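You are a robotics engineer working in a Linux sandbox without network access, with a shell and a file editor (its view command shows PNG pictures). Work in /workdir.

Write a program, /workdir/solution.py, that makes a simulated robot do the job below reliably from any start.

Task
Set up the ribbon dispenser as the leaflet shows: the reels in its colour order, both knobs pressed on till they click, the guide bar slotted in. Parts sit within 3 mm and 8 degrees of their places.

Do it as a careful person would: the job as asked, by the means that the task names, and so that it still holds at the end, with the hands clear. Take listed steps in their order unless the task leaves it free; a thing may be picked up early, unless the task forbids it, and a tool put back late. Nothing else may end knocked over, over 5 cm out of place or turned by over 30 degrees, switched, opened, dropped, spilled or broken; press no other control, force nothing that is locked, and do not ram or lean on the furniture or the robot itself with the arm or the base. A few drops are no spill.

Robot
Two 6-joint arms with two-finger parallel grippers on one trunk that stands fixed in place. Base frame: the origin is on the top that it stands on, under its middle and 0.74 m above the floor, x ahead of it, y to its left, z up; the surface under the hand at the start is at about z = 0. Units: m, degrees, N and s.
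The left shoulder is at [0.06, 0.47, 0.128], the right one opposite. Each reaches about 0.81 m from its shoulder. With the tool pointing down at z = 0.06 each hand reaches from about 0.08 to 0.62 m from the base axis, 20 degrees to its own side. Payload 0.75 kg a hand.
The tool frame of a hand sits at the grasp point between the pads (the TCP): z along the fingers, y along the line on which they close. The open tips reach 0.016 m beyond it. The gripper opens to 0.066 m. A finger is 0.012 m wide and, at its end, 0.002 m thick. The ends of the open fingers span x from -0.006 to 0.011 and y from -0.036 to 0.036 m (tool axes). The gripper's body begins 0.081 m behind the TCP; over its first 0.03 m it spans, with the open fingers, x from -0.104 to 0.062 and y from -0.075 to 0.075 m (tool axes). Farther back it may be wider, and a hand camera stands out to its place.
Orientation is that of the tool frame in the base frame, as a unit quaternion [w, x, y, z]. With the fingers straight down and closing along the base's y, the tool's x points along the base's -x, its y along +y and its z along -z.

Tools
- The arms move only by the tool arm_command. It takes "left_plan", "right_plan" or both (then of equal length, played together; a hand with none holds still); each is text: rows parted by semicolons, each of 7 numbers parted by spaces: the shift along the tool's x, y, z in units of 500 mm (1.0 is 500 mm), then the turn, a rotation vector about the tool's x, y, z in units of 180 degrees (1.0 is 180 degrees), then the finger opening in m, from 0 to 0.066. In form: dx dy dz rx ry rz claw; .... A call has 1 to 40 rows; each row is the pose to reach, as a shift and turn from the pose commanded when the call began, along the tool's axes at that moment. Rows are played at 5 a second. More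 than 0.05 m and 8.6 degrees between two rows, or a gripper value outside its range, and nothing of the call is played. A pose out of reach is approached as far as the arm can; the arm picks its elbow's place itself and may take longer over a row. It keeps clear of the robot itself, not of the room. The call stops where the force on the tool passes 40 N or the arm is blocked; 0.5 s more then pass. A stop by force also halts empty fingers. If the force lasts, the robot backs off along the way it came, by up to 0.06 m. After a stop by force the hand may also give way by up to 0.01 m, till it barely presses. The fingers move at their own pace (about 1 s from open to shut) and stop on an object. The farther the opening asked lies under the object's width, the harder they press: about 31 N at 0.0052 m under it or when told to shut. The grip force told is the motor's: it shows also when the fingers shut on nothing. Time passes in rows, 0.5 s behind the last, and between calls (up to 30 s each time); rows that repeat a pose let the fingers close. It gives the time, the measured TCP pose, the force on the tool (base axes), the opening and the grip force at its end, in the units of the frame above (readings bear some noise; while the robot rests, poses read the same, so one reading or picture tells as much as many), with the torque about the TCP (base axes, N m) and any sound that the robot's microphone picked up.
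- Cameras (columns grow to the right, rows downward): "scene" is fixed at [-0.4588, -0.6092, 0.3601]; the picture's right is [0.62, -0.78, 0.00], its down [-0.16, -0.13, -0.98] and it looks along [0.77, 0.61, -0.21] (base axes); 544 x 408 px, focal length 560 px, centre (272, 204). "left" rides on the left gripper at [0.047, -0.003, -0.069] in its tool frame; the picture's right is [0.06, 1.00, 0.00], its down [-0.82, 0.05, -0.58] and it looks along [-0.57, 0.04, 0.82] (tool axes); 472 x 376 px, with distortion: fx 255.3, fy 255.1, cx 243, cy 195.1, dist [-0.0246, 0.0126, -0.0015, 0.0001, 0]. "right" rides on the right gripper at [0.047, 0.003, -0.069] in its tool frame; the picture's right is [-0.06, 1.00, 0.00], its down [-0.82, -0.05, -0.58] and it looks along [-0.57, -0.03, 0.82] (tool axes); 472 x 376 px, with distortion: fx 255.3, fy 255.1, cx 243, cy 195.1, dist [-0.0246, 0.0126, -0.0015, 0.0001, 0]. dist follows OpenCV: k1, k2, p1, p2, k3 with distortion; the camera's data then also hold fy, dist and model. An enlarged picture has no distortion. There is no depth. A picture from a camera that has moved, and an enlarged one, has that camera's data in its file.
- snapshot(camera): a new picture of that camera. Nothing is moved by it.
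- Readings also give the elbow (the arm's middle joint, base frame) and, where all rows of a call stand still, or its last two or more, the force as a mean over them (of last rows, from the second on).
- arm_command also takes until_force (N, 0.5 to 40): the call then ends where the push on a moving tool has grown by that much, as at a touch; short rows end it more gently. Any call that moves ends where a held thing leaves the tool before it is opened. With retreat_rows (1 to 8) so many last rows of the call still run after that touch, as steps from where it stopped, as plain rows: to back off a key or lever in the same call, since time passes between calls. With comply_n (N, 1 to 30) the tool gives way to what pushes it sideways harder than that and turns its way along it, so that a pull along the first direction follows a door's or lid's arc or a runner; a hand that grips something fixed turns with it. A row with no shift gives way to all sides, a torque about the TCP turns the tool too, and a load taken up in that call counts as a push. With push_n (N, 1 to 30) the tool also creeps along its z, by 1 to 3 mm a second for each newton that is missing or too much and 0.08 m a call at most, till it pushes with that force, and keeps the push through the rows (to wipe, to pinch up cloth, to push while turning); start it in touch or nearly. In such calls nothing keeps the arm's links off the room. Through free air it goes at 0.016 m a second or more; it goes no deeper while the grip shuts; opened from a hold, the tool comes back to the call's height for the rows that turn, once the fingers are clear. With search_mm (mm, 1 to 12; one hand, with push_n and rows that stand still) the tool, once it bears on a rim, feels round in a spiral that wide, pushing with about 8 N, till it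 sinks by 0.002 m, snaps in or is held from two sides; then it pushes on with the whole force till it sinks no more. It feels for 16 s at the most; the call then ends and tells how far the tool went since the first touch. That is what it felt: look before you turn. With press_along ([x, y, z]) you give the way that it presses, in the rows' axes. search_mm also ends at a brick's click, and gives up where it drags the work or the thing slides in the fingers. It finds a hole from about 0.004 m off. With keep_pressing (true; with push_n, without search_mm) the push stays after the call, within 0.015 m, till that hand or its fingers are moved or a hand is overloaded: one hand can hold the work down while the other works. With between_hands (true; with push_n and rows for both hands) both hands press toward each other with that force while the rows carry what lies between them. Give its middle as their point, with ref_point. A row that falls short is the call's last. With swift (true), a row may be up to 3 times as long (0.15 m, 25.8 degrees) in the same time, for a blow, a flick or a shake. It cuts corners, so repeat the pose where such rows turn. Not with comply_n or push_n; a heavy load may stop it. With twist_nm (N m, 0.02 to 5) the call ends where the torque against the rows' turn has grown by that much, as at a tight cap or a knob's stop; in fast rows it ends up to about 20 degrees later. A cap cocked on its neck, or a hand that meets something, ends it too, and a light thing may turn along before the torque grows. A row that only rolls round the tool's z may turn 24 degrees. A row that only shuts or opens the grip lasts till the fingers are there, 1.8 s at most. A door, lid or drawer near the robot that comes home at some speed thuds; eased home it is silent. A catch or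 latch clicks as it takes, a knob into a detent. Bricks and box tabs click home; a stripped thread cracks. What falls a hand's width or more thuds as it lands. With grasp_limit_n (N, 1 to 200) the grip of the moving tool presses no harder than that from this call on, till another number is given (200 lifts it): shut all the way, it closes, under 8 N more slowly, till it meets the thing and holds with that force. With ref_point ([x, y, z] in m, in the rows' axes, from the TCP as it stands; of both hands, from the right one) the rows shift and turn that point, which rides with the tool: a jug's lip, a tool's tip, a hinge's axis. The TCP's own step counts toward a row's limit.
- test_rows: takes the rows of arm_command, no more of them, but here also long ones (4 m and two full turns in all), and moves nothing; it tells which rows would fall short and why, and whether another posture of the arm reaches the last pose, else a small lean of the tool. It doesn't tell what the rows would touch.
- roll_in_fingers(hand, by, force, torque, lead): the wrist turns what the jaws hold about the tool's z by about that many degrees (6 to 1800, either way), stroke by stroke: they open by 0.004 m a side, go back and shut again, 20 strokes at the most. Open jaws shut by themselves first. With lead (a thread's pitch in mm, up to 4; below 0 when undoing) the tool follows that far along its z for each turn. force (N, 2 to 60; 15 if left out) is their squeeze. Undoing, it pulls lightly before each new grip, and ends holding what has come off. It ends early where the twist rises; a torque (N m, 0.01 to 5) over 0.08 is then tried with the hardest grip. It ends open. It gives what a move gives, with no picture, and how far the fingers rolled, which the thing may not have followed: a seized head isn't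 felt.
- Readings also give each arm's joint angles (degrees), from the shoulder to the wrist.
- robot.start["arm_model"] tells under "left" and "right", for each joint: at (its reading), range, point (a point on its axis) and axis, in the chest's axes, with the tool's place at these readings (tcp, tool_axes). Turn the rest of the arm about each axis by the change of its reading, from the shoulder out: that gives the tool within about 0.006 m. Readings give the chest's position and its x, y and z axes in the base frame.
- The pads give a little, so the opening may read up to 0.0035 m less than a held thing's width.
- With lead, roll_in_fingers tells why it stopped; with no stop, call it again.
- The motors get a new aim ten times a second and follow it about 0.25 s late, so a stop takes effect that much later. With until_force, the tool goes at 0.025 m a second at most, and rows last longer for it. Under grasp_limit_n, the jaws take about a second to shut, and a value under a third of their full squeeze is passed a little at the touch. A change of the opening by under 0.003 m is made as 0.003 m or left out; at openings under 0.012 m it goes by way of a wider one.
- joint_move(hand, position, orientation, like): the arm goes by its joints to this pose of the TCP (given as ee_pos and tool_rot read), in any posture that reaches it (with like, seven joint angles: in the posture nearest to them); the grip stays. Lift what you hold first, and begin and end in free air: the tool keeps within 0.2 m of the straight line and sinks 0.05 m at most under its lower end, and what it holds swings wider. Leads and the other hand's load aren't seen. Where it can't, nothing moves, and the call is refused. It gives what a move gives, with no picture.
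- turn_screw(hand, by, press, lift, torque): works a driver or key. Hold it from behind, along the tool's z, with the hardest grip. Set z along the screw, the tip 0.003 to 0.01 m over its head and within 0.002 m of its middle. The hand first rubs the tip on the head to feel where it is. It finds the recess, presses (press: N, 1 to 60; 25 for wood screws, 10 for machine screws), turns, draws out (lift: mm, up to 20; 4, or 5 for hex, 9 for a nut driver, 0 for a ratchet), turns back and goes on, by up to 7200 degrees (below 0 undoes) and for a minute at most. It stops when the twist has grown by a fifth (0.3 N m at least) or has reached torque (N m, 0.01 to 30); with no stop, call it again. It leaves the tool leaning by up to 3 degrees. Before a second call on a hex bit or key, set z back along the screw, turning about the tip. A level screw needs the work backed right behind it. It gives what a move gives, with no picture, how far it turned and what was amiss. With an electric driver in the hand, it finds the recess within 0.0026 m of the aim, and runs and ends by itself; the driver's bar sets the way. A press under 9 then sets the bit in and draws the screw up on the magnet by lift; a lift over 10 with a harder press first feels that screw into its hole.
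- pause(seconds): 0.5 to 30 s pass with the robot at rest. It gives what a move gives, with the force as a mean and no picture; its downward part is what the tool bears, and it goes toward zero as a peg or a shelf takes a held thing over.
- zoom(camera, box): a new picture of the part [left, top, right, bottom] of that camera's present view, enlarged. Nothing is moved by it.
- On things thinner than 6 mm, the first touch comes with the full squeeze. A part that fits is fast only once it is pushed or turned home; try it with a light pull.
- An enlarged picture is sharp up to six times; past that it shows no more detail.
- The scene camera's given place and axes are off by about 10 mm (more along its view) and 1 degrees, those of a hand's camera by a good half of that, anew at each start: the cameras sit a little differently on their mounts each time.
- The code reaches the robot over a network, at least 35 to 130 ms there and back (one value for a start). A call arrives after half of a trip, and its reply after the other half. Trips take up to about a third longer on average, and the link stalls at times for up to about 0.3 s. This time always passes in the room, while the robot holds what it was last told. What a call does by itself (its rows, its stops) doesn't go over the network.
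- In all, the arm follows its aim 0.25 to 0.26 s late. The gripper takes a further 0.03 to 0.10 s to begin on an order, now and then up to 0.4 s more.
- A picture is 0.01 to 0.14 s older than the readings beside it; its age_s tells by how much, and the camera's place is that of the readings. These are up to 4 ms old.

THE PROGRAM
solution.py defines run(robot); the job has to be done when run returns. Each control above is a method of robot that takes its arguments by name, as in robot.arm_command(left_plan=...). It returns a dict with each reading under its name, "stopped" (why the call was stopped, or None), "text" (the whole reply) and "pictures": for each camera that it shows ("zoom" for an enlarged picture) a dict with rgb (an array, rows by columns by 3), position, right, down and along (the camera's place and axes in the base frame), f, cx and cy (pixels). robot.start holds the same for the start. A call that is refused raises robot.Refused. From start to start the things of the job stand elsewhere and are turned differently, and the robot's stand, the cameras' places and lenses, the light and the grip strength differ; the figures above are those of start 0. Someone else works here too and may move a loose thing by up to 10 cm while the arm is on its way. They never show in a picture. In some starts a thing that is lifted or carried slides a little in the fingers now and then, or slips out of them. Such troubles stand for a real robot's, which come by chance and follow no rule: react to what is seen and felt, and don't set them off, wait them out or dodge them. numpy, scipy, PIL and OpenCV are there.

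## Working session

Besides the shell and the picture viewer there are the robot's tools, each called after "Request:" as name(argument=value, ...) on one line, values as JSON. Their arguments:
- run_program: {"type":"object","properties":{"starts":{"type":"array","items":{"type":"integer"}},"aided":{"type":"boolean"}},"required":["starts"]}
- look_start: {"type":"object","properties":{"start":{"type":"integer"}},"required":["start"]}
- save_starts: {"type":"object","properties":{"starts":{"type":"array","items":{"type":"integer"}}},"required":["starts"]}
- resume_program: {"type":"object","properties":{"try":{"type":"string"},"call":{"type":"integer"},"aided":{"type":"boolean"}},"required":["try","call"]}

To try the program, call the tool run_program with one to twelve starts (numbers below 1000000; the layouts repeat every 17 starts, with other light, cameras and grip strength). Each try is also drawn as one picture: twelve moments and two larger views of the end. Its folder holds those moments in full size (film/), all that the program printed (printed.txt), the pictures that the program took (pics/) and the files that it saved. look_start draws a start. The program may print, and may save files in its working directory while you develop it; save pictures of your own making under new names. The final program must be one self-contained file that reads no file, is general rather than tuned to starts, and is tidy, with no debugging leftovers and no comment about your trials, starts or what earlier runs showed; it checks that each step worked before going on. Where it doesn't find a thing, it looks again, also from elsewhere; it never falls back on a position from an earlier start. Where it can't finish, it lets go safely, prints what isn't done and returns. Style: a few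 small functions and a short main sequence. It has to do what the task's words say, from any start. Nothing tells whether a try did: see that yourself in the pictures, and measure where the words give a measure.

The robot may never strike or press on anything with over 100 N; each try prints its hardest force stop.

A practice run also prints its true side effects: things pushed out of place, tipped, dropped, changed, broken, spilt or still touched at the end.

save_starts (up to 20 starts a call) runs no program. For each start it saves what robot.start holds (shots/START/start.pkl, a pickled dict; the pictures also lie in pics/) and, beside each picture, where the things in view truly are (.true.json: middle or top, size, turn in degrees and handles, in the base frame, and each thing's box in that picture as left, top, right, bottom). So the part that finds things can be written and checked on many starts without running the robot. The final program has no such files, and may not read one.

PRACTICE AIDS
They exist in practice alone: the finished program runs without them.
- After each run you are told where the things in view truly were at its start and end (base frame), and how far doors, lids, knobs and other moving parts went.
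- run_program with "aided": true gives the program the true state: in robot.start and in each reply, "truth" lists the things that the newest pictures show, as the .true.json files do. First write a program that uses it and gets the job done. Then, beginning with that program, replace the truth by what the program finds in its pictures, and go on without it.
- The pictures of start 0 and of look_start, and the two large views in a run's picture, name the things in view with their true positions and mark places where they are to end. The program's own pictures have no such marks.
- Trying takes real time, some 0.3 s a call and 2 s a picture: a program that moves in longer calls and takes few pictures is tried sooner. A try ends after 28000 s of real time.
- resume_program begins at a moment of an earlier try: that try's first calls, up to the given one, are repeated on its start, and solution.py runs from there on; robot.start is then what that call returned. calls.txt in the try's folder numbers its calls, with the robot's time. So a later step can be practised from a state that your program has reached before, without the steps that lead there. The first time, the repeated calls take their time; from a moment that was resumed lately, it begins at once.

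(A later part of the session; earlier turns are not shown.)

View /workdir/v/a.png

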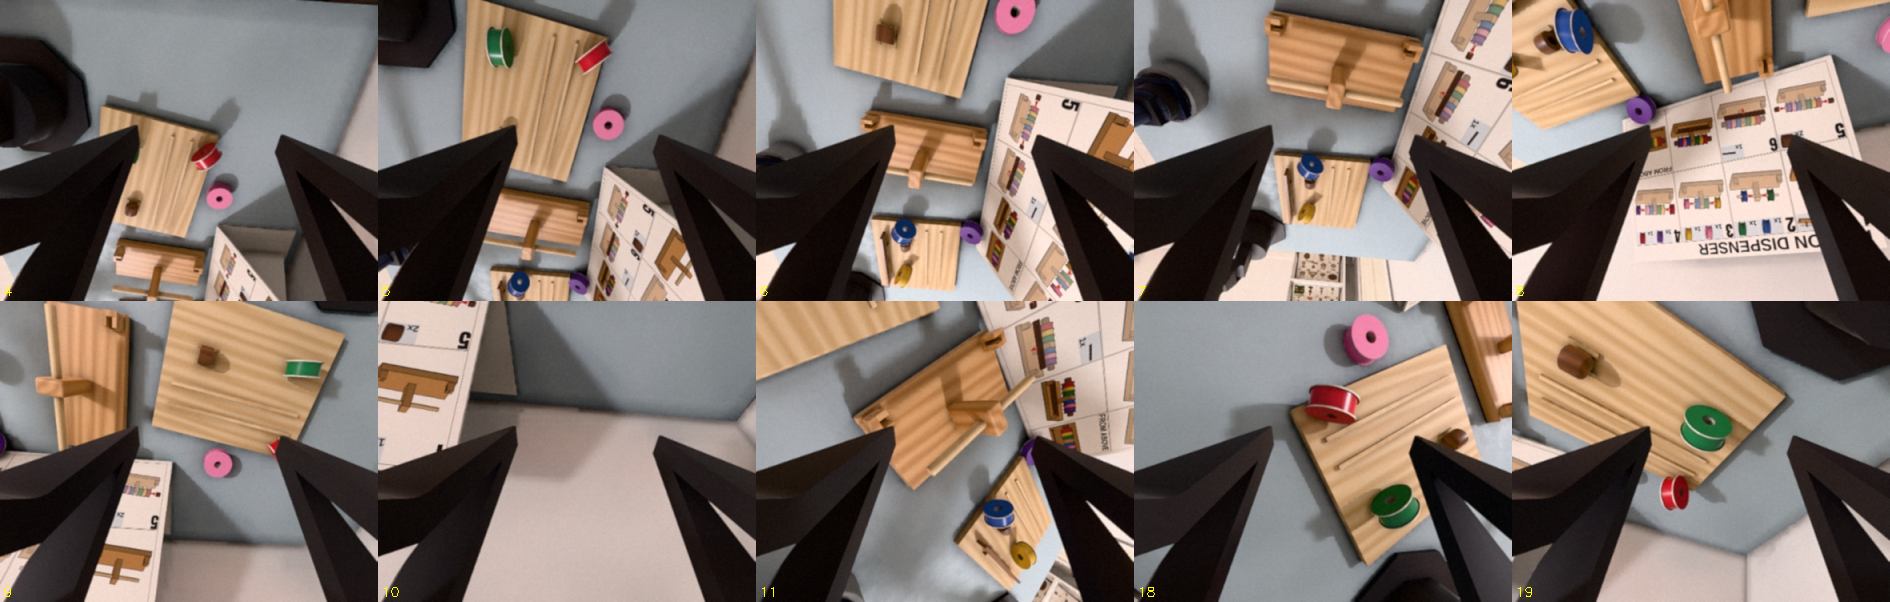

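```bash
cd /workdir && ls && ls src runs && cat src/a_geom.py src/b_view.py
```

```text
dv.py
kin.py
mont.py
pics
plot.py
runs
shapefit.py
shots
solution.py
src
start0
t1.py
t2.py
t3.py
t4.py
t5.py
util.py
v
runs:
002_start1
003_start5
004_start0
005_start0
006_start0
007_start1
007_start2
007_start3
007_start4

src:
a_geom.py
b_view.py
c_shapes.py
d_kin.py
e1.py
e2.py
e3.py
e4.py
xbase.py
import cv2
import numpy as np
from scipy.ndimage import gaussian_filter1d
from scipy.spatial import ConvexHull
from scipy.spatial.transform import Rotation

MM, DEG = 1e-3, np.pi / 180
X, Y, Z = np.eye(3)


# ---------------------------------------------------------------- geometry

def unit(v):
    return v / (np.linalg.norm(v, axis=-1, keepdims=True) + 1e-12)


def turn(rotvec):
    return cv2.Rodrigues(np.asarray(rotvec, float))[0]


def rotvec(R):
    return Rotation.from_matrix(R).as_rotvec()


def pose(place=(0, 0, 0), R=np.eye(3)):
    T = np.eye(4)
    T[:3, :3], T[:3, 3] = R, place
    return T


def inv(T):
    return pose(-T[:3, :3].T @ T[:3, 3], T[:3, :3].T)


def apply(T, points):
    return np.asarray(points) @ T[:3, :3].T + T[:3, 3]


def nudged(T, step):
    """T shifted by step[:3] and turned about its own origin by step[3:], in the outer axes."""
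    return pose(T[:3, 3] + step[:3], turn(step[3:]) @ T[:3, :3] if len(step) > 3 else T[:3, :3])


def gap(A, B):
    """The step that nudges A onto B."""
    return np.r_[B[:3, 3] - A[:3, 3], rotvec(B[:3, :3] @ A[:3, :3].T)]


class Solid:
    """A convex solid. Its tone is 1 where it has the colour by which its thing is known, 0 where not."""

    def __init__(self, points, tone=1.0):
        hull = ConvexHull(points)
        self.points, self.tone = hull.points, tone
        self.planes = np.unique(hull.equations.round(7), axis=0)
        face, corner = np.nonzero(hull.neighbors > np.arange(len(hull.neighbors))[:, None])
        normals = hull.equations[np.c_[face, hull.neighbors[face, corner]], :3]
        ends = hull.points[hull.simplices[face[:, None], (corner[:, None] + [1, 2]) % 3]]
        bend = (normals[:, 0] * normals[:, 1]).sum(1)
        real = bend < 0.9999
        self.ends, self.normals, self.sharp = ends[real], normals[real], bend[real] < 0.6

    def edges(self, eye):
        facing = np.einsum('ijk,ik->ij', self.normals, eye - self.ends[:, 0]) > 0
        return self.ends[(facing[:, 0] != facing[:, 1]) | (self.sharp & facing[:, 0])]

    def hit(self, eye, rays):
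        """How many ray lengths from the eye each ray enters the solid; inf if it misses."""
        slope = rays @ self.planes[:, :3].T + 1e-15
        t = -(self.planes @ np.r_[eye, 1]) / slope
        enter, leave = np.where(slope < 0, t, 0).max(1), np.where(slope > 0, t, np.inf).min(1)
        return np.where(enter < leave, enter, np.inf)


def box(x, y, z, bevel=0.0, tone=1.0):
    """A box from its spans in mm."""
    corners = np.array([(a, b, c) for a in x for b in y for c in z], float)
    inward = np.sign(corners.mean(0) - corners) * bevel
    return Solid(np.vstack([corners + inward * (1 - axis) for axis in (X, Y, Z)]) * MM, tone)


def lathe(profile, y=0.0, z=0.0, tone=1.0):
    """A round solid along x from (x, radius) pairs in mm."""
    angles = np.linspace(0, 2 * np.pi, 40, endpoint=False)
    return Solid(np.array([(x, y + r * np.cos(a), z + r * np.sin(a)) for x, r in profile for a in angles]) * MM, tone)


# ---------------------------------------------------------------- fitting shapes to pictures

OPPONENTS = np.array([[0.33, 1.5, 0], [0.33, -1.5, 1.2], [0.33, 0, -1.2]])


class View:
    """A picture and its camera. blinds are (pose, solid) pairs that stand in the way."""

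    def __init__(self, picture, camera=None, blinds=()):
        if camera is None:
            axes = np.c_[picture['right'], picture['down'], picture['along']]
            camera = pose(picture['position'], turn(rotvec(axes)))
        self.camera, self.eye, self.blinds = camera, camera[:3, 3], list(blinds)
        self.focal = np.array([picture['f'], picture.get('fy', picture['f'])])
        self.centre = np.array([picture['cx'], picture['cy']]) - 0.5
        self.dist = np.array(picture.get('dist', np.zeros(5)), float)
        self.rgb = cv2.GaussianBlur(picture['rgb'].astype(np.float32), (0, 0), 0.6)
        self.size = np.array(self.rgb.shape[1::-1])

    def project(self, points):
        p = apply(inv(self.camera), points)
        x, y = (np.clip(p[..., i] / np.maximum(p[..., 2], 1e-4), -2, 2) for i in (0, 1))
        k1, k2, p1, p2, k3 = self.dist
        r2 = x * x + y * y
        k = 1 + r2 * (k1 + r2 * (k2 + r2 * k3)) + 2 * p1 * y + 2 * p2 * x
        return np.stack([x * k + p2 * r2, y * k + p1 * r2], -1) * self.focal + self.centre

    def rays(self, pixels):
        ideal = (np.asarray(pixels, float).reshape(-1, 1, 2) - self.centre) / self.focal
        ideal = cv2.undistortPoints(ideal, np.eye(3), self.dist)[:, 0]
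        return unit(np.c_[ideal, np.ones(len(ideal))] @ self.camera[:3, :3].T)

    def on_level(self, pixels, height):
        rays = self.rays(pixels)
        return self.eye + rays * (height - self.eye[2]) / np.minimum(rays[:, 2:], -1e-3)

    def shows(self, points, border=3):
        pixels = self.project(points)
        seen = ((pixels > border) & (pixels < self.size - 1 - border)).all(-1)
        for T, solid in self.blinds:
            eye = apply(inv(T), self.eye)
            seen &= solid.hit(eye, apply(inv(T), points) - eye) > 1
        return seen


def sample(image, pixels):
    return cv2.remap(image, pixels.astype(np.float32), None, cv2.INTER_LINEAR, borderMode=cv2.BORDER_REPLICATE)


def outline(view, solids, T, count=500):
    """Visible edge points of the solids at pose T, their normals in the picture and the step in tone there."""
    eye = apply(inv(T), view.eye)
    ends = np.vstack([s.edges(eye) for s in solids])
    run = np.r_[0, np.cumsum(np.linalg.norm(np.diff(unit(ends - eye), axis=1)[:, 0], axis=1))]
    at = np.interp(np.arange(0, run[-1], 1 / view.focal[0]), run, np.arange(len(run)))
    along = np.diff(ends, axis=1)[at.astype(int), 0]
    points = ends[at.astype(int), 0] + along * (at % 1)[:, None]
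    keep = np.nonzero(view.shows(apply(T, points)))[0]
    keep = keep[::len(keep) // count + 1]
    points, along, rays = points[keep], unit(along[keep]), points[keep] - eye
    across = unit(np.cross(rays, along)) * 0.4 * MM
    hits = np.array([s.hit(eye, np.vstack([rays, rays + across, rays - across])) for s in solids])
    tones = np.where(np.isfinite(hits.min(0)), np.array([s.tone for s in solids])[hits.argmin(0)], 0).reshape(3, -1)
    keep = hits.min(0)[:len(rays)] > 1 - 0.3 * MM / np.linalg.norm(rays, axis=1)
    here, ahead, aside = (view.project(apply(T, points + d)) for d in (0, along * MM, across))
    normals = unit(ahead - here)[:, ::-1] * [1, -1]
    normals *= np.sign(((aside - here) * normals).sum(1, keepdims=True))
    return apply(T, points[keep]), normals[keep], (tones[1] - tones[2])[keep]


def edge_strengths(view, tone, pixels, normals, steps, reach):
    """For each edge point, how well the picture shows such an edge at each half pixel along its normal."""
    offsets = np.arange(-2 * reach - 4, 2 * reach + 5) / 2
    lines = pixels[:, None] + normals[:, None] * offsets[:, None]
    sideways = normals[:, None, ::-1] * [1, -1]
    layers = np.dstack([view.rgb, tone]).astype(np.float32)
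    profiles = sum(sample(layers, lines + k * sideways) for k in (-1.5, 0, 1.5)) / 3
    contrast = np.linalg.norm(gaussian_filter1d(profiles[..., :3] @ OPPONENTS, 1.2, axis=1, order=1), axis=2)
    strength = contrast / (gaussian_filter1d(profiles[..., :3].mean(2), 8, axis=1) + 25) / 0.02
    agrees = ramp(gaussian_filter1d(profiles[..., 3], 2.5, axis=1, order=1) * steps[:, None], 0.003, 0.025)
    gate = np.where(np.abs(steps)[:, None] > 0.9, 0.2 + 0.8 * agrees, np.where(np.abs(steps)[:, None] > 0.1, 1, 0.5))
    return offsets[4:-4], (gate * strength ** 2 / (1 + strength ** 2))[:, 4:-4], contrast[:, 4:-4]


def nearest_edges(offsets, strengths, contrast, within=2.5):
    """Offset and strength of the likeliest peak of contrast on each line."""
    before, here, after = contrast[:, :-2], contrast[:, 1:-1], contrast[:, 2:]
    peaks = strengths[:, 1:-1] * (here >= before) * (here >= after) * ramp(here / (here.max(1, keepdims=True) + 1e-6), 0.15, 0.5)
    fine = offsets[1:-1] + np.clip(0.25 * (after - before) / np.maximum(2 * here - before - after, 1e-6), -0.25, 0.25)
    best = np.arange(len(peaks)), (peaks * np.exp(-0.5 * (fine / within) ** 2)).argmax(1)
    return fine[best], peaks[best]


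def best_step(offsets, strengths, J, start):
    """Random search for the step, in units of the prior's spread, that lays most edge points on edges."""
    rng = np.random.default_rng(0)
    rows, blur = np.arange(len(J)), offsets[-1] / 4
    steps = np.vstack([np.zeros(J.shape[1]), start + rng.normal(size=(1500, J.shape[1]))])
    while blur > 0.6:
        table = gaussian_filter1d(cv2.dilate(strengths, np.ones((1, 2 * int(blur) + 1))), blur, axis=1, mode='constant')
        table[:, [0, -1]] = 0
        columns = np.clip(np.rint(2 * (steps @ J.T - offsets[0])), 0, len(offsets) - 1).astype(int)
        score = table[rows, columns].mean(1) - 0.002 * ((steps - start) ** 2).sum(1)
        best = steps[np.argsort(-score)[:30]]
        scatter = np.linalg.cholesky(np.linalg.inv(J.T @ J / len(J) * (2.5 / blur) ** 2 + 6 * np.eye(J.shape[1])))
        steps = np.vstack([best, np.repeat(best, 15, 0) + rng.normal(size=(450, J.shape[1])) @ scatter.T])
        blur *= 0.75
    return steps[0]


def fit(view, solids, tone, guess, spread):
    """Lay the solids' edges on those of the picture. spread (6 x n) spans the likely nudges of the guess.

    Returns the pose and the share of its edges that the picture bears out."""
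    state, quality = np.zeros(spread.shape[1]), 0.0
    for stage in range(5):
        T = nudged(guess, spread @ state)
        points, normals, steps = outline(view, solids, T)
        if len(points) < 25:
            return guess, 0.0
        pixels = view.project(points)
        moves = spread.T[:, None, :3] + np.cross(spread.T[:, None, 3:], points - T[:3, 3])
        J = ((view.project(points + 0.01 * moves) - pixels) * normals).sum(2).T / 0.01
        reach = int(np.clip(2.5 * np.median(np.linalg.norm(J, axis=1)), 4, (40, 8, 4, 4, 4)[stage]))
        offsets, strengths, contrast = edge_strengths(view, tone, pixels, normals, steps, reach)
        if stage < 2:
            state += best_step(offsets, strengths, J, -state)
            continue
        miss, found = nearest_edges(offsets, strengths, contrast)
        step = np.zeros_like(state)
        for _ in range(6):
            weight = found / (1 + ((miss - J @ step) / 0.8) ** 2) ** 2
            step = np.linalg.solve(J.T * weight @ J + np.eye(len(state)), J.T @ (weight * miss) - state)
        state, quality = state + step, np.mean(found * (np.abs(miss - J @ step) < 1.2))
    return nudged(guess, spread @ state), quality


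def spread(shift, angle):
    """Likely nudges from a shift in mm and an angle in degrees, each one number or one per axis."""
    return np.diag(np.r_[np.ones(3) * shift * MM, np.ones(3) * angle * DEG])


def ramp(value, low, high):
    return np.clip((value - low) / (high - low), 0, 1)


def woodiness(view):
    red, _, blue = cv2.split(view.rgb)
    return ramp((red - blue) / (red + blue + 20), -0.08, 0.35)
```

```bash
cd /workdir && cat src/c_shapes.py src/d_kin.py src/xbase.py src/e4.py util.py dv.py t3.py
```

```text
# ---------------------------------------------------------------- the shapes of the parts and the hand

ROD_Y, ROD_Z, ROD_END, POST = 15.0, 84.5, 96.3, 10.5
SLOT_Y, SLOT_FLOOR, SLOT_TOP = -44.1, 32.2, 52.2
STAND = [box((-112, 112), (-58, 58), (3.2, 24), 0.7),
         box((-POST, POST), (ROD_Y - 18.7, ROD_Y + 18.7), (21, 102), 1.7),
         lathe([(-ROD_END, 5), (1 - ROD_END, 6), (ROD_END - 1, 6), (ROD_END, 5)], ROD_Y, ROD_Z, tone=0.5)]
STAND += [box((e * 100.7, e * 108), (SLOT_Y - 10, SLOT_Y + 10), (24, SLOT_TOP)) for e in (-1, 1)]
STAND += [box((e * 88.3, e * 107.9), (SLOT_Y + s * 4.4, SLOT_Y + s * 10), (24, SLOT_TOP))
          for e in (-1, 1) for s in (-1, 1)]


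# ---------------------------------------------------------------- the arms' geometry

UPPER_ARM, FOREARM, HAND = np.array([0.05955, 0, 0.3]), 0.3, 0.1997
JOINT_AXES = (Z, Y, Y, X, Y, X)
LINKS = (0 * X, UPPER_ARM, FOREARM * X, 0 * X, 0 * X, HAND * X)
FLANGE = np.c_[-Z, Y, X]
LOWEST, HIGHEST = np.radians([[-165, -95, -58, -120, 18, -166], [165, 64, 80, 120, 121, 166]])


def chain(shoulder, q):
    """Tool pose, joint places and joint axes at the joint angles q."""
    R, place, places, axes = np.eye(3), shoulder, [], []
    for angle, axis, link in zip(q, JOINT_AXES, LINKS):
        places.append(place)
        axes.append(R @ axis)
        R = R @ turn(axis * angle)
        place = place + R @ link
    return pose(place, R @ FLANGE), np.array(places), np.array(axes)


def joints_for(shoulder, T):
    """Joint angles, elbow up, that put the tool at T or stretch toward it."""
    x, y, z = T[:3, 3] - HAND * T[:3, 2] - shoulder
    upper, span = np.linalg.norm(UPPER_ARM), np.sqrt(x * x + y * y + z * z)
    bend = np.arccos(np.clip((span ** 2 - upper ** 2 - FOREARM ** 2) / (2 * upper * FOREARM), -1, 1))
    rise = np.arcsin(z / span) + np.arctan2(FOREARM * np.sin(bend), upper + FOREARM * np.cos(bend))
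    waist, lean = np.arctan2(y, x), np.arctan2(UPPER_ARM[2], UPPER_ARM[0]) - rise
    W = (turn(Z * waist) @ turn(Y * (bend - rise))).T @ T[:3, :3] @ FLANGE.T
    return np.array([waist, lean, bend - rise - lean, np.arctan2(W[1, 0], -W[2, 0]),
                     np.arccos(np.clip(W[0, 0], -1, 1)), np.arctan2(W[0, 1], W[0, 2])])


def jacobian(q):
    T, places, axes = chain(np.zeros(3), q)
    return np.vstack([np.cross(axes, T[:3, 3] - places).T, axes.T])


def own_load(q):
    """Torque of the arm's weight on each joint, in N m."""
    T, places, axes = chain(np.zeros(3), q)
    lumps = ((1, 7.8, 0.69 * places[2]), (2, 7.2, 0.42 * places[2] + 0.58 * places[3]),
             (5, 8.0, places[3] + 0.085 * T[:3, 2]))
    return sum((np.arange(6) <= last) * (np.cross(at - places, -weight * Z) * axes).sum(1) for last, weight, at in lumps)
import numpy as np, time, pickle, cv2
from scipy.spatial.transform import Rotation as Rot
np.set_printoptions(precision=4, suppress=True, linewidth=150)

class Rec:
    def __init__(s, robot):
        s.r = robot; s.start = robot.start; s.Refused = robot.Refused; s.f = open('log.pkl', 'wb'); s.last = robot.start
        pickle.dump(('start', {}, robot.start), s.f)
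    def note(s, k, v):
        pickle.dump(('note', k, v), s.f); s.f.flush()
    def __getattr__(s, name):
        def call(**kw):
            t = time.time()
            r = getattr(s.r, name)(**kw)
            r['wall'] = time.time() - t
            if 'left_ee_pos' in r: s.last = r
            pickle.dump((name, kw, r), s.f); s.f.flush()
            return r
        return call

def pose(p, R):
    T = np.eye(4); T[:3, :3] = R; T[:3, 3] = p; return T
def rv(axis, deg):
    a = np.array(axis, float); return Rot.from_rotvec(a / np.linalg.norm(a) * np.radians(deg)).as_matrix()
DOWN = np.diag([-1., 1, -1])
def down(yaw=0, pitch=0, roll=0):
    return rv([0, 0, 1], yaw) @ DOWN @ rv([0, 1, 0], pitch) @ rv([1, 0, 0], roll)

class Arm:
    def __init__(s, robot, side):
        s.r, s.side = robot, side; s.claw = 0.066; s.cmd = s.read()
    def read(s):
        r = s.r.last
        return pose(r[s.side + '_ee_pos'], Rot.from_quat(r[s.side + '_tool_rot'], scalar_first=True).as_matrix())
    def get(s, k): return np.array(s.r.last[s.side + '_' + k])
    def jmove(s, T):
        r = s.r.joint_move(hand=s.side, position=[float(v) for v in T[:3, 3]], orientation=[float(v) for v in Rot.from_matrix(T[:3, :3]).as_quat(scalar_first=True)])
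        s.cmd = T.copy(); s.r.note('cmd', (s.side, s.cmd)); return r
    def rows(s, Ts, step=0.04):
        out = []; A = s.cmd
        for T in Ts:
            w = Rot.from_matrix(A[:3, :3].T @ T[:3, :3]).as_rotvec()
            n = max(1, int(np.ceil(max(np.linalg.norm(T[:3, 3] - A[:3, 3]) / step, np.degrees(np.linalg.norm(w)) / 8))))
            for i in range(1, n + 1):
                out.append(pose(A[:3, 3] + (T[:3, 3] - A[:3, 3]) * i / n, A[:3, :3] @ Rot.from_rotvec(w * i / n).as_matrix()))
            A = T
        return out
    def text(s, Ts):
        L = []
        for T in Ts:
            D = np.linalg.inv(s.cmd) @ T
            L.append(' '.join('%.6f' % v for v in [*(D[:3, 3] / 0.5), *(Rot.from_matrix(D[:3, :3]).as_rotvec() / np.pi), s.claw]))
        return '; '.join(L)
    def go(s, *Ts, step=0.04, **kw):
        R = s.rows(Ts, step)
        for i in range(0, len(R), 20):
            r = s.r.arm_command(**{s.side + '_plan': s.text(R[i:i + 20])}, **kw)
            s.cmd = R[i:i + 20][-1]; s.r.note('cmd', (s.side, s.cmd))
            if r['stopped']: print('STOP', r['stopped']); break
        return r
    def by(s, d, **kw):
        T = s.cmd.copy(); T[:3, 3] += d; return s.go(T, **kw)
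    def show(s, tag=''):
        M = s.read()
        print(tag, s.side, 't=%.1f' % s.r.last['time_s'], 'cmd', s.cmd[:3, 3], 'err mm', np.round((M[:3, 3] - s.cmd[:3, 3]) * 1000, 1),
              'deg', np.round(np.degrees(Rot.from_matrix(M[:3, :3] @ s.cmd[:3, :3].T).as_rotvec()), 1), 'F', s.get('force'), 'w', s.get('gripper_width'))

CAM = {'left': np.array([0.047, -0.003, -0.069]), 'right': np.array([0.047, 0.003, -0.069])}
def lookpose(P, dist, R, up=0.35):
    d = R @ (np.array([-0.57, 0, 0.82]) + up * np.array([0.82, 0, 0.58])); d /= np.linalg.norm(d)
    return pose(np.array(P) - dist * d - R @ np.array([0.047, 0, -0.069]), R)
def zoom_at(robot, side, P, size):
    p = robot.snapshot(camera=side)['pictures'][side]
    v = np.array([p['right'], p['down'], p['along']]) @ (np.array(P) - p['position'])
    u = p['f'] * v[:2] / v[2] + [p['cx'], p['cy']]; h = max(p['f'] * size / v[2] / 2, 30)
    H, W = p['rgb'].shape[:2]
    return robot.zoom(camera=side, box=[int(max(0, u[0] - h)), int(max(0, u[1] - h)), int(min(W, u[0] + h)), int(min(H, u[1] + h))])
def run(robot):
    robot = Rec(robot)
    tr = {t['name']: t for t in robot.start['truth']}
    st = np.array(tr['dispenser stand']['centre'])
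    rng = np.random.default_rng(int(st[0] * 1000))
    arms = [Arm(robot, 'left'), Arm(robot, 'right')]
    def goq(A, T):
        q0, q1 = joints_for(A.sh, A.cmd), joints_for(A.sh, T)
        n = int(np.abs(q1 - q0).max() / DEG / 25) + 1
        A.go(*[chain(A.sh, q0 + (q1 - q0) * (i + 1) / n)[0] for i in range(n)], step=0.048)
    for A, s in zip(arms, (1, -1)):
        A.sh = np.array([0.06, 0.47 * s, 0.128]); A.s = s
        A.home = pose([0.25, 0.5 * s, 0.32], down(-90 * s, 0))
        T = A.read(); T[2, 3] += 0.02; T[:3, 3] += 0.04 * unit(A.sh - T[:3, 3]) * [1, 1, 0]; A.jmove(T); goq(A, A.home)
    robot.snapshot(camera='scene')
    for A in arms:
        s = A.s
        for x, y, yaw, pitch in ((0.38, 0.52, -90, 12), (0.38, 0.35, -90, 12), (0.36, 0.19, -90, 8), (0.30, 0.10, -90, -5), (0.28, 0.06, -25, -20), (0.30, 0.25, 0, 10), (0.48, 0.32, 0, -15)):
            T = pose([x, y * s, 0.31], down(yaw * s, pitch)); q = joints_for(A.sh, T)
            if (q < LOWEST).any() or (q > HIGHEST).any(): print('bad', x, y, q / DEG); continue
            goq(A, T); robot.note('tag', 'survey'); robot.snapshot(camera=A.side)
        goq(A, pose([0.28, 0.25 * s, 0.31], down(-45 * s, 0)))
        targets = [(st, 0.27, 'stand')] * 7
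        for t in robot.last['truth']:
            if t['centre'][1] * s > 0.03 * s and t['name'] in ('ribbon reel', 'end knob', 'guide bar'): targets.append((np.array(t['centre']), 0.22, t['name']))
        for P, d, name in targets:
            for _ in range(300):
                tilt = rng.normal(size=3) * [18, 18, 0] * DEG
                T = lookpose(P, d, turn(tilt) @ down(rng.uniform(-180, 180), 12), up=0.3); q = joints_for(A.sh, T)
                if (q > LOWEST).all() and (q < HIGHEST).all() and T[2, 3] > (0.18 if name == 'stand' else 0.135) and (T[0, 3] < 0.40 or abs(T[1, 3] - 0.05) > 0.38): break
            else: continue
            if name != 'stand':
                U = A.cmd.copy(); U[2, 3] = max(U[2, 3], 0.2); A.go(U)
            goq(A, T); robot.note('tag', (name, P)); robot.snapshot(camera=A.side)
        U = A.cmd.copy(); U[2, 3] = max(U[2, 3], 0.2); A.go(U)
        goq(A, A.home)
import os; os.environ["OPENBLAS_NUM_THREADS"]="1"; os.environ["OMP_NUM_THREADS"]="1"
import pickle, numpy as np, cv2, glob
np.set_printoptions(precision=4, suppress=True, linewidth=170)
def rdir(run):
    return sorted(glob.glob('/workdir/runs/%03d_*' % run))[0]
def load(run):
    out=[]
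    with open(rdir(run)+'/log.pkl','rb') as f:
        while True:
            try: out.append(pickle.load(f))
            except Exception: break
    return out
def pics(run):
    out=[]; last=None
    for n,kw,r in load(run):
        if n=='note': continue
        if 'left_ee_pos' in r: last=r
        for c,p in r.get('pictures',{}).items():
            p=dict(p); p['cam']=kw.get('camera',c); p['zoom']=c=='zoom'; p['read']=last; p['truth']=r.get('truth'); out.append(p)
    return out
def mont(ims, cols, sc=1.0, out='/workdir/v/a.png', labels=None):
    ims=[cv2.resize(np.ascontiguousarray(i),None,fx=sc,fy=sc,interpolation=cv2.INTER_AREA if sc<1 else cv2.INTER_CUBIC) for i in ims]
    H=max(i.shape[0] for i in ims); W=max(i.shape[1] for i in ims)
    M=np.zeros(((len(ims)+cols-1)//cols*H,cols*W,3),np.uint8)
    for k,i in enumerate(ims):
        r,c=divmod(k,cols)
        M[r*H:r*H+i.shape[0],c*W:c*W+i.shape[1]]=i if i.ndim==3 else i[...,None]
        cv2.putText(M,str(labels[k] if labels is not None else k),(c*W+3,r*H+H-6),0,0.45,(255,255,0),1)
    cv2.imwrite(out,M[...,::-1])
import glob
from util import *
for f in sorted(glob.glob('/workdir/src/[a-w]_*.py')): exec(compile(open(f).read(),f,'exec'))
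def draw(view, solids, T, im=None, sc=1):
    if im is None: im=cv2.resize(np.clip(view.rgb,0,255).astype(np.uint8),None,fx=sc,fy=sc,interpolation=cv2.INTER_CUBIC)
    P,N,S=outline(view,solids,T)
    for u,s in zip(view.project(P),S):
        cv2.circle(im,tuple(np.rint(((u+.5)*sc-.5)*16).astype(int)),12,(0,255,0) if abs(s)>.9 else (255,0,255),-1,cv2.LINE_AA,4)
    return im
def thing(p,name): return [t for t in p['truth'] if name in t['name']]
from shapefit import *
from kin import rd
import t2
FP=dict(a0=-2.,a1=8.2,y0=0.4,t0=1.0,b0=-14.7,b1=15.6,y1=3.7,t1=18.6)
def fblinds(w):
    S=[]
    for s in(-1,1):
        S.append(Solid(np.array([(x,s*(w/2+y),17.5) for x in(-3,9.5) for y in(-.8,2.5)]+[(x,s*(w/2+y),-60) for x in(-28,34) for y in(5,29)])*MM))
    return S
_m={}
def mount(run,side):
    if (run,side) not in _m:
        d=load(run)[0][2]; v,t,kw=t2.mk(d['pictures'][side],d,side); T,q=fit(v,t2.fingers(**FP,**kw),t,pose(),spread(5,0.5)); _m[run,side]=inv(T)@v.camera
    return _m[run,side]
def hview(run,p):
    if p['cam']=='scene': return View(p)
    tool=rd(p['read'],p['cam']); v=View(p,tool@mount(run,p['cam']),[(tool,s) for s in fblinds(p['read'][p['cam']+'_gripper_width']*1000)]); v.tool=tool; return v
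def stand(zt,ry,rz,rr,rl,px,py,bx0,bx1,by,bw,bz,zb,W,Lx,pz,sw,sx,sz):
    S=[box((-Lx,Lx),(-W,W),(zb,zt),0.6),box((-px,px),(ry-py,ry+py),(zt-3,pz),1.5),lathe([(-rl,rr-1),(-rl+1,rr),(rl-1,rr),(rl,rr-1)],ry,rz,0.5)]
    for s in (-1,1):
        S+=[box((s*sx,s*bx1),(by-bw,by+bw),(zt,bz)),box((s*bx0,s*bx1),(by-bw,by+bw),(zt,sz))]+[box((s*bx0,s*sx),(by+k*sw,by+k*bw),(sz,bz)) for k in(-1,1)]
    return S
if __name__=='__main__':
    par=dict(zt=24,ry=16,rz=84,rr=6,rl=95,px=10,py=18,bx0=86.5,bx1=108.5,by=-46,bw=10.6,bz=50,zb=4,W=58,Lx=112,pz=102,sw=3.3,sx=100.5,sz=30)
    P=pics(4); T0=pose([0.293,0.0515,0],turn(Z*-88*DEG)); T1=nudged(T0,np.array([-2,-13,0,-2.2,-2.6,1])*U6); items=[]
    for run,I in ((4,range(52,66)),(6,[3,5,7,9])):
        P=pics(run)
        for i in I:
            vs=[hview(run,P[j]) for j in ([i] if run==4 else [i,i+1]+[12]*(i==9))]
            items.append(dict(views=[(v,woodiness(v),{}) for v in vs],T=T1,T0=T1,spread=spread(4,1.5)))
    vs=[hview(6,P[j]) for j in (36,30,32,34)]; items.append(dict(views=[(v,woodiness(v),{}) for v in vs],T=T0,T0=T0,spread=spread(10,0.7)))
    v=hview(6,P[35]); items[-1]['T']=fit(v,stand(**par),woodiness(v),T0,spread(10,0.7))[0]
    free=[k for k in par if k not in('Lx','pz')]
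    for k in range(16):
        if k==5:
            for it in items: it['spread']=it['spread']*3
        if k in(0,3):
            for it in items:
                v,t,kw=it['views'][0]; it['T'],q=fit(v,stand(**par),t,it['T'] if it is items[-1] else it['T0'],it['spread'])
        r=shape_step(items,stand,par,free,3.0,5 if k<4 else 3,2 if k<4 else 0.8)
        if k%5==0: print(r.mean(),{k:round(float(v),2) for k,v in par.items()})
    for it,x in zip(items[:-1],r):
        tool=it['views'][0][0].tool; print((gap(tool,T0@inv(it['T'])@tool)/U6).round(1),round(x,2))
    V=[(v[0],it['T']) for it in items[-5:] for v in it['views'][1:]]+[(items[-1]['views'][0][0],items[-1]['T'])]
    mont([draw(v,stand(**par),T)[:376,:472] for v,T in V],3,1.2)
```

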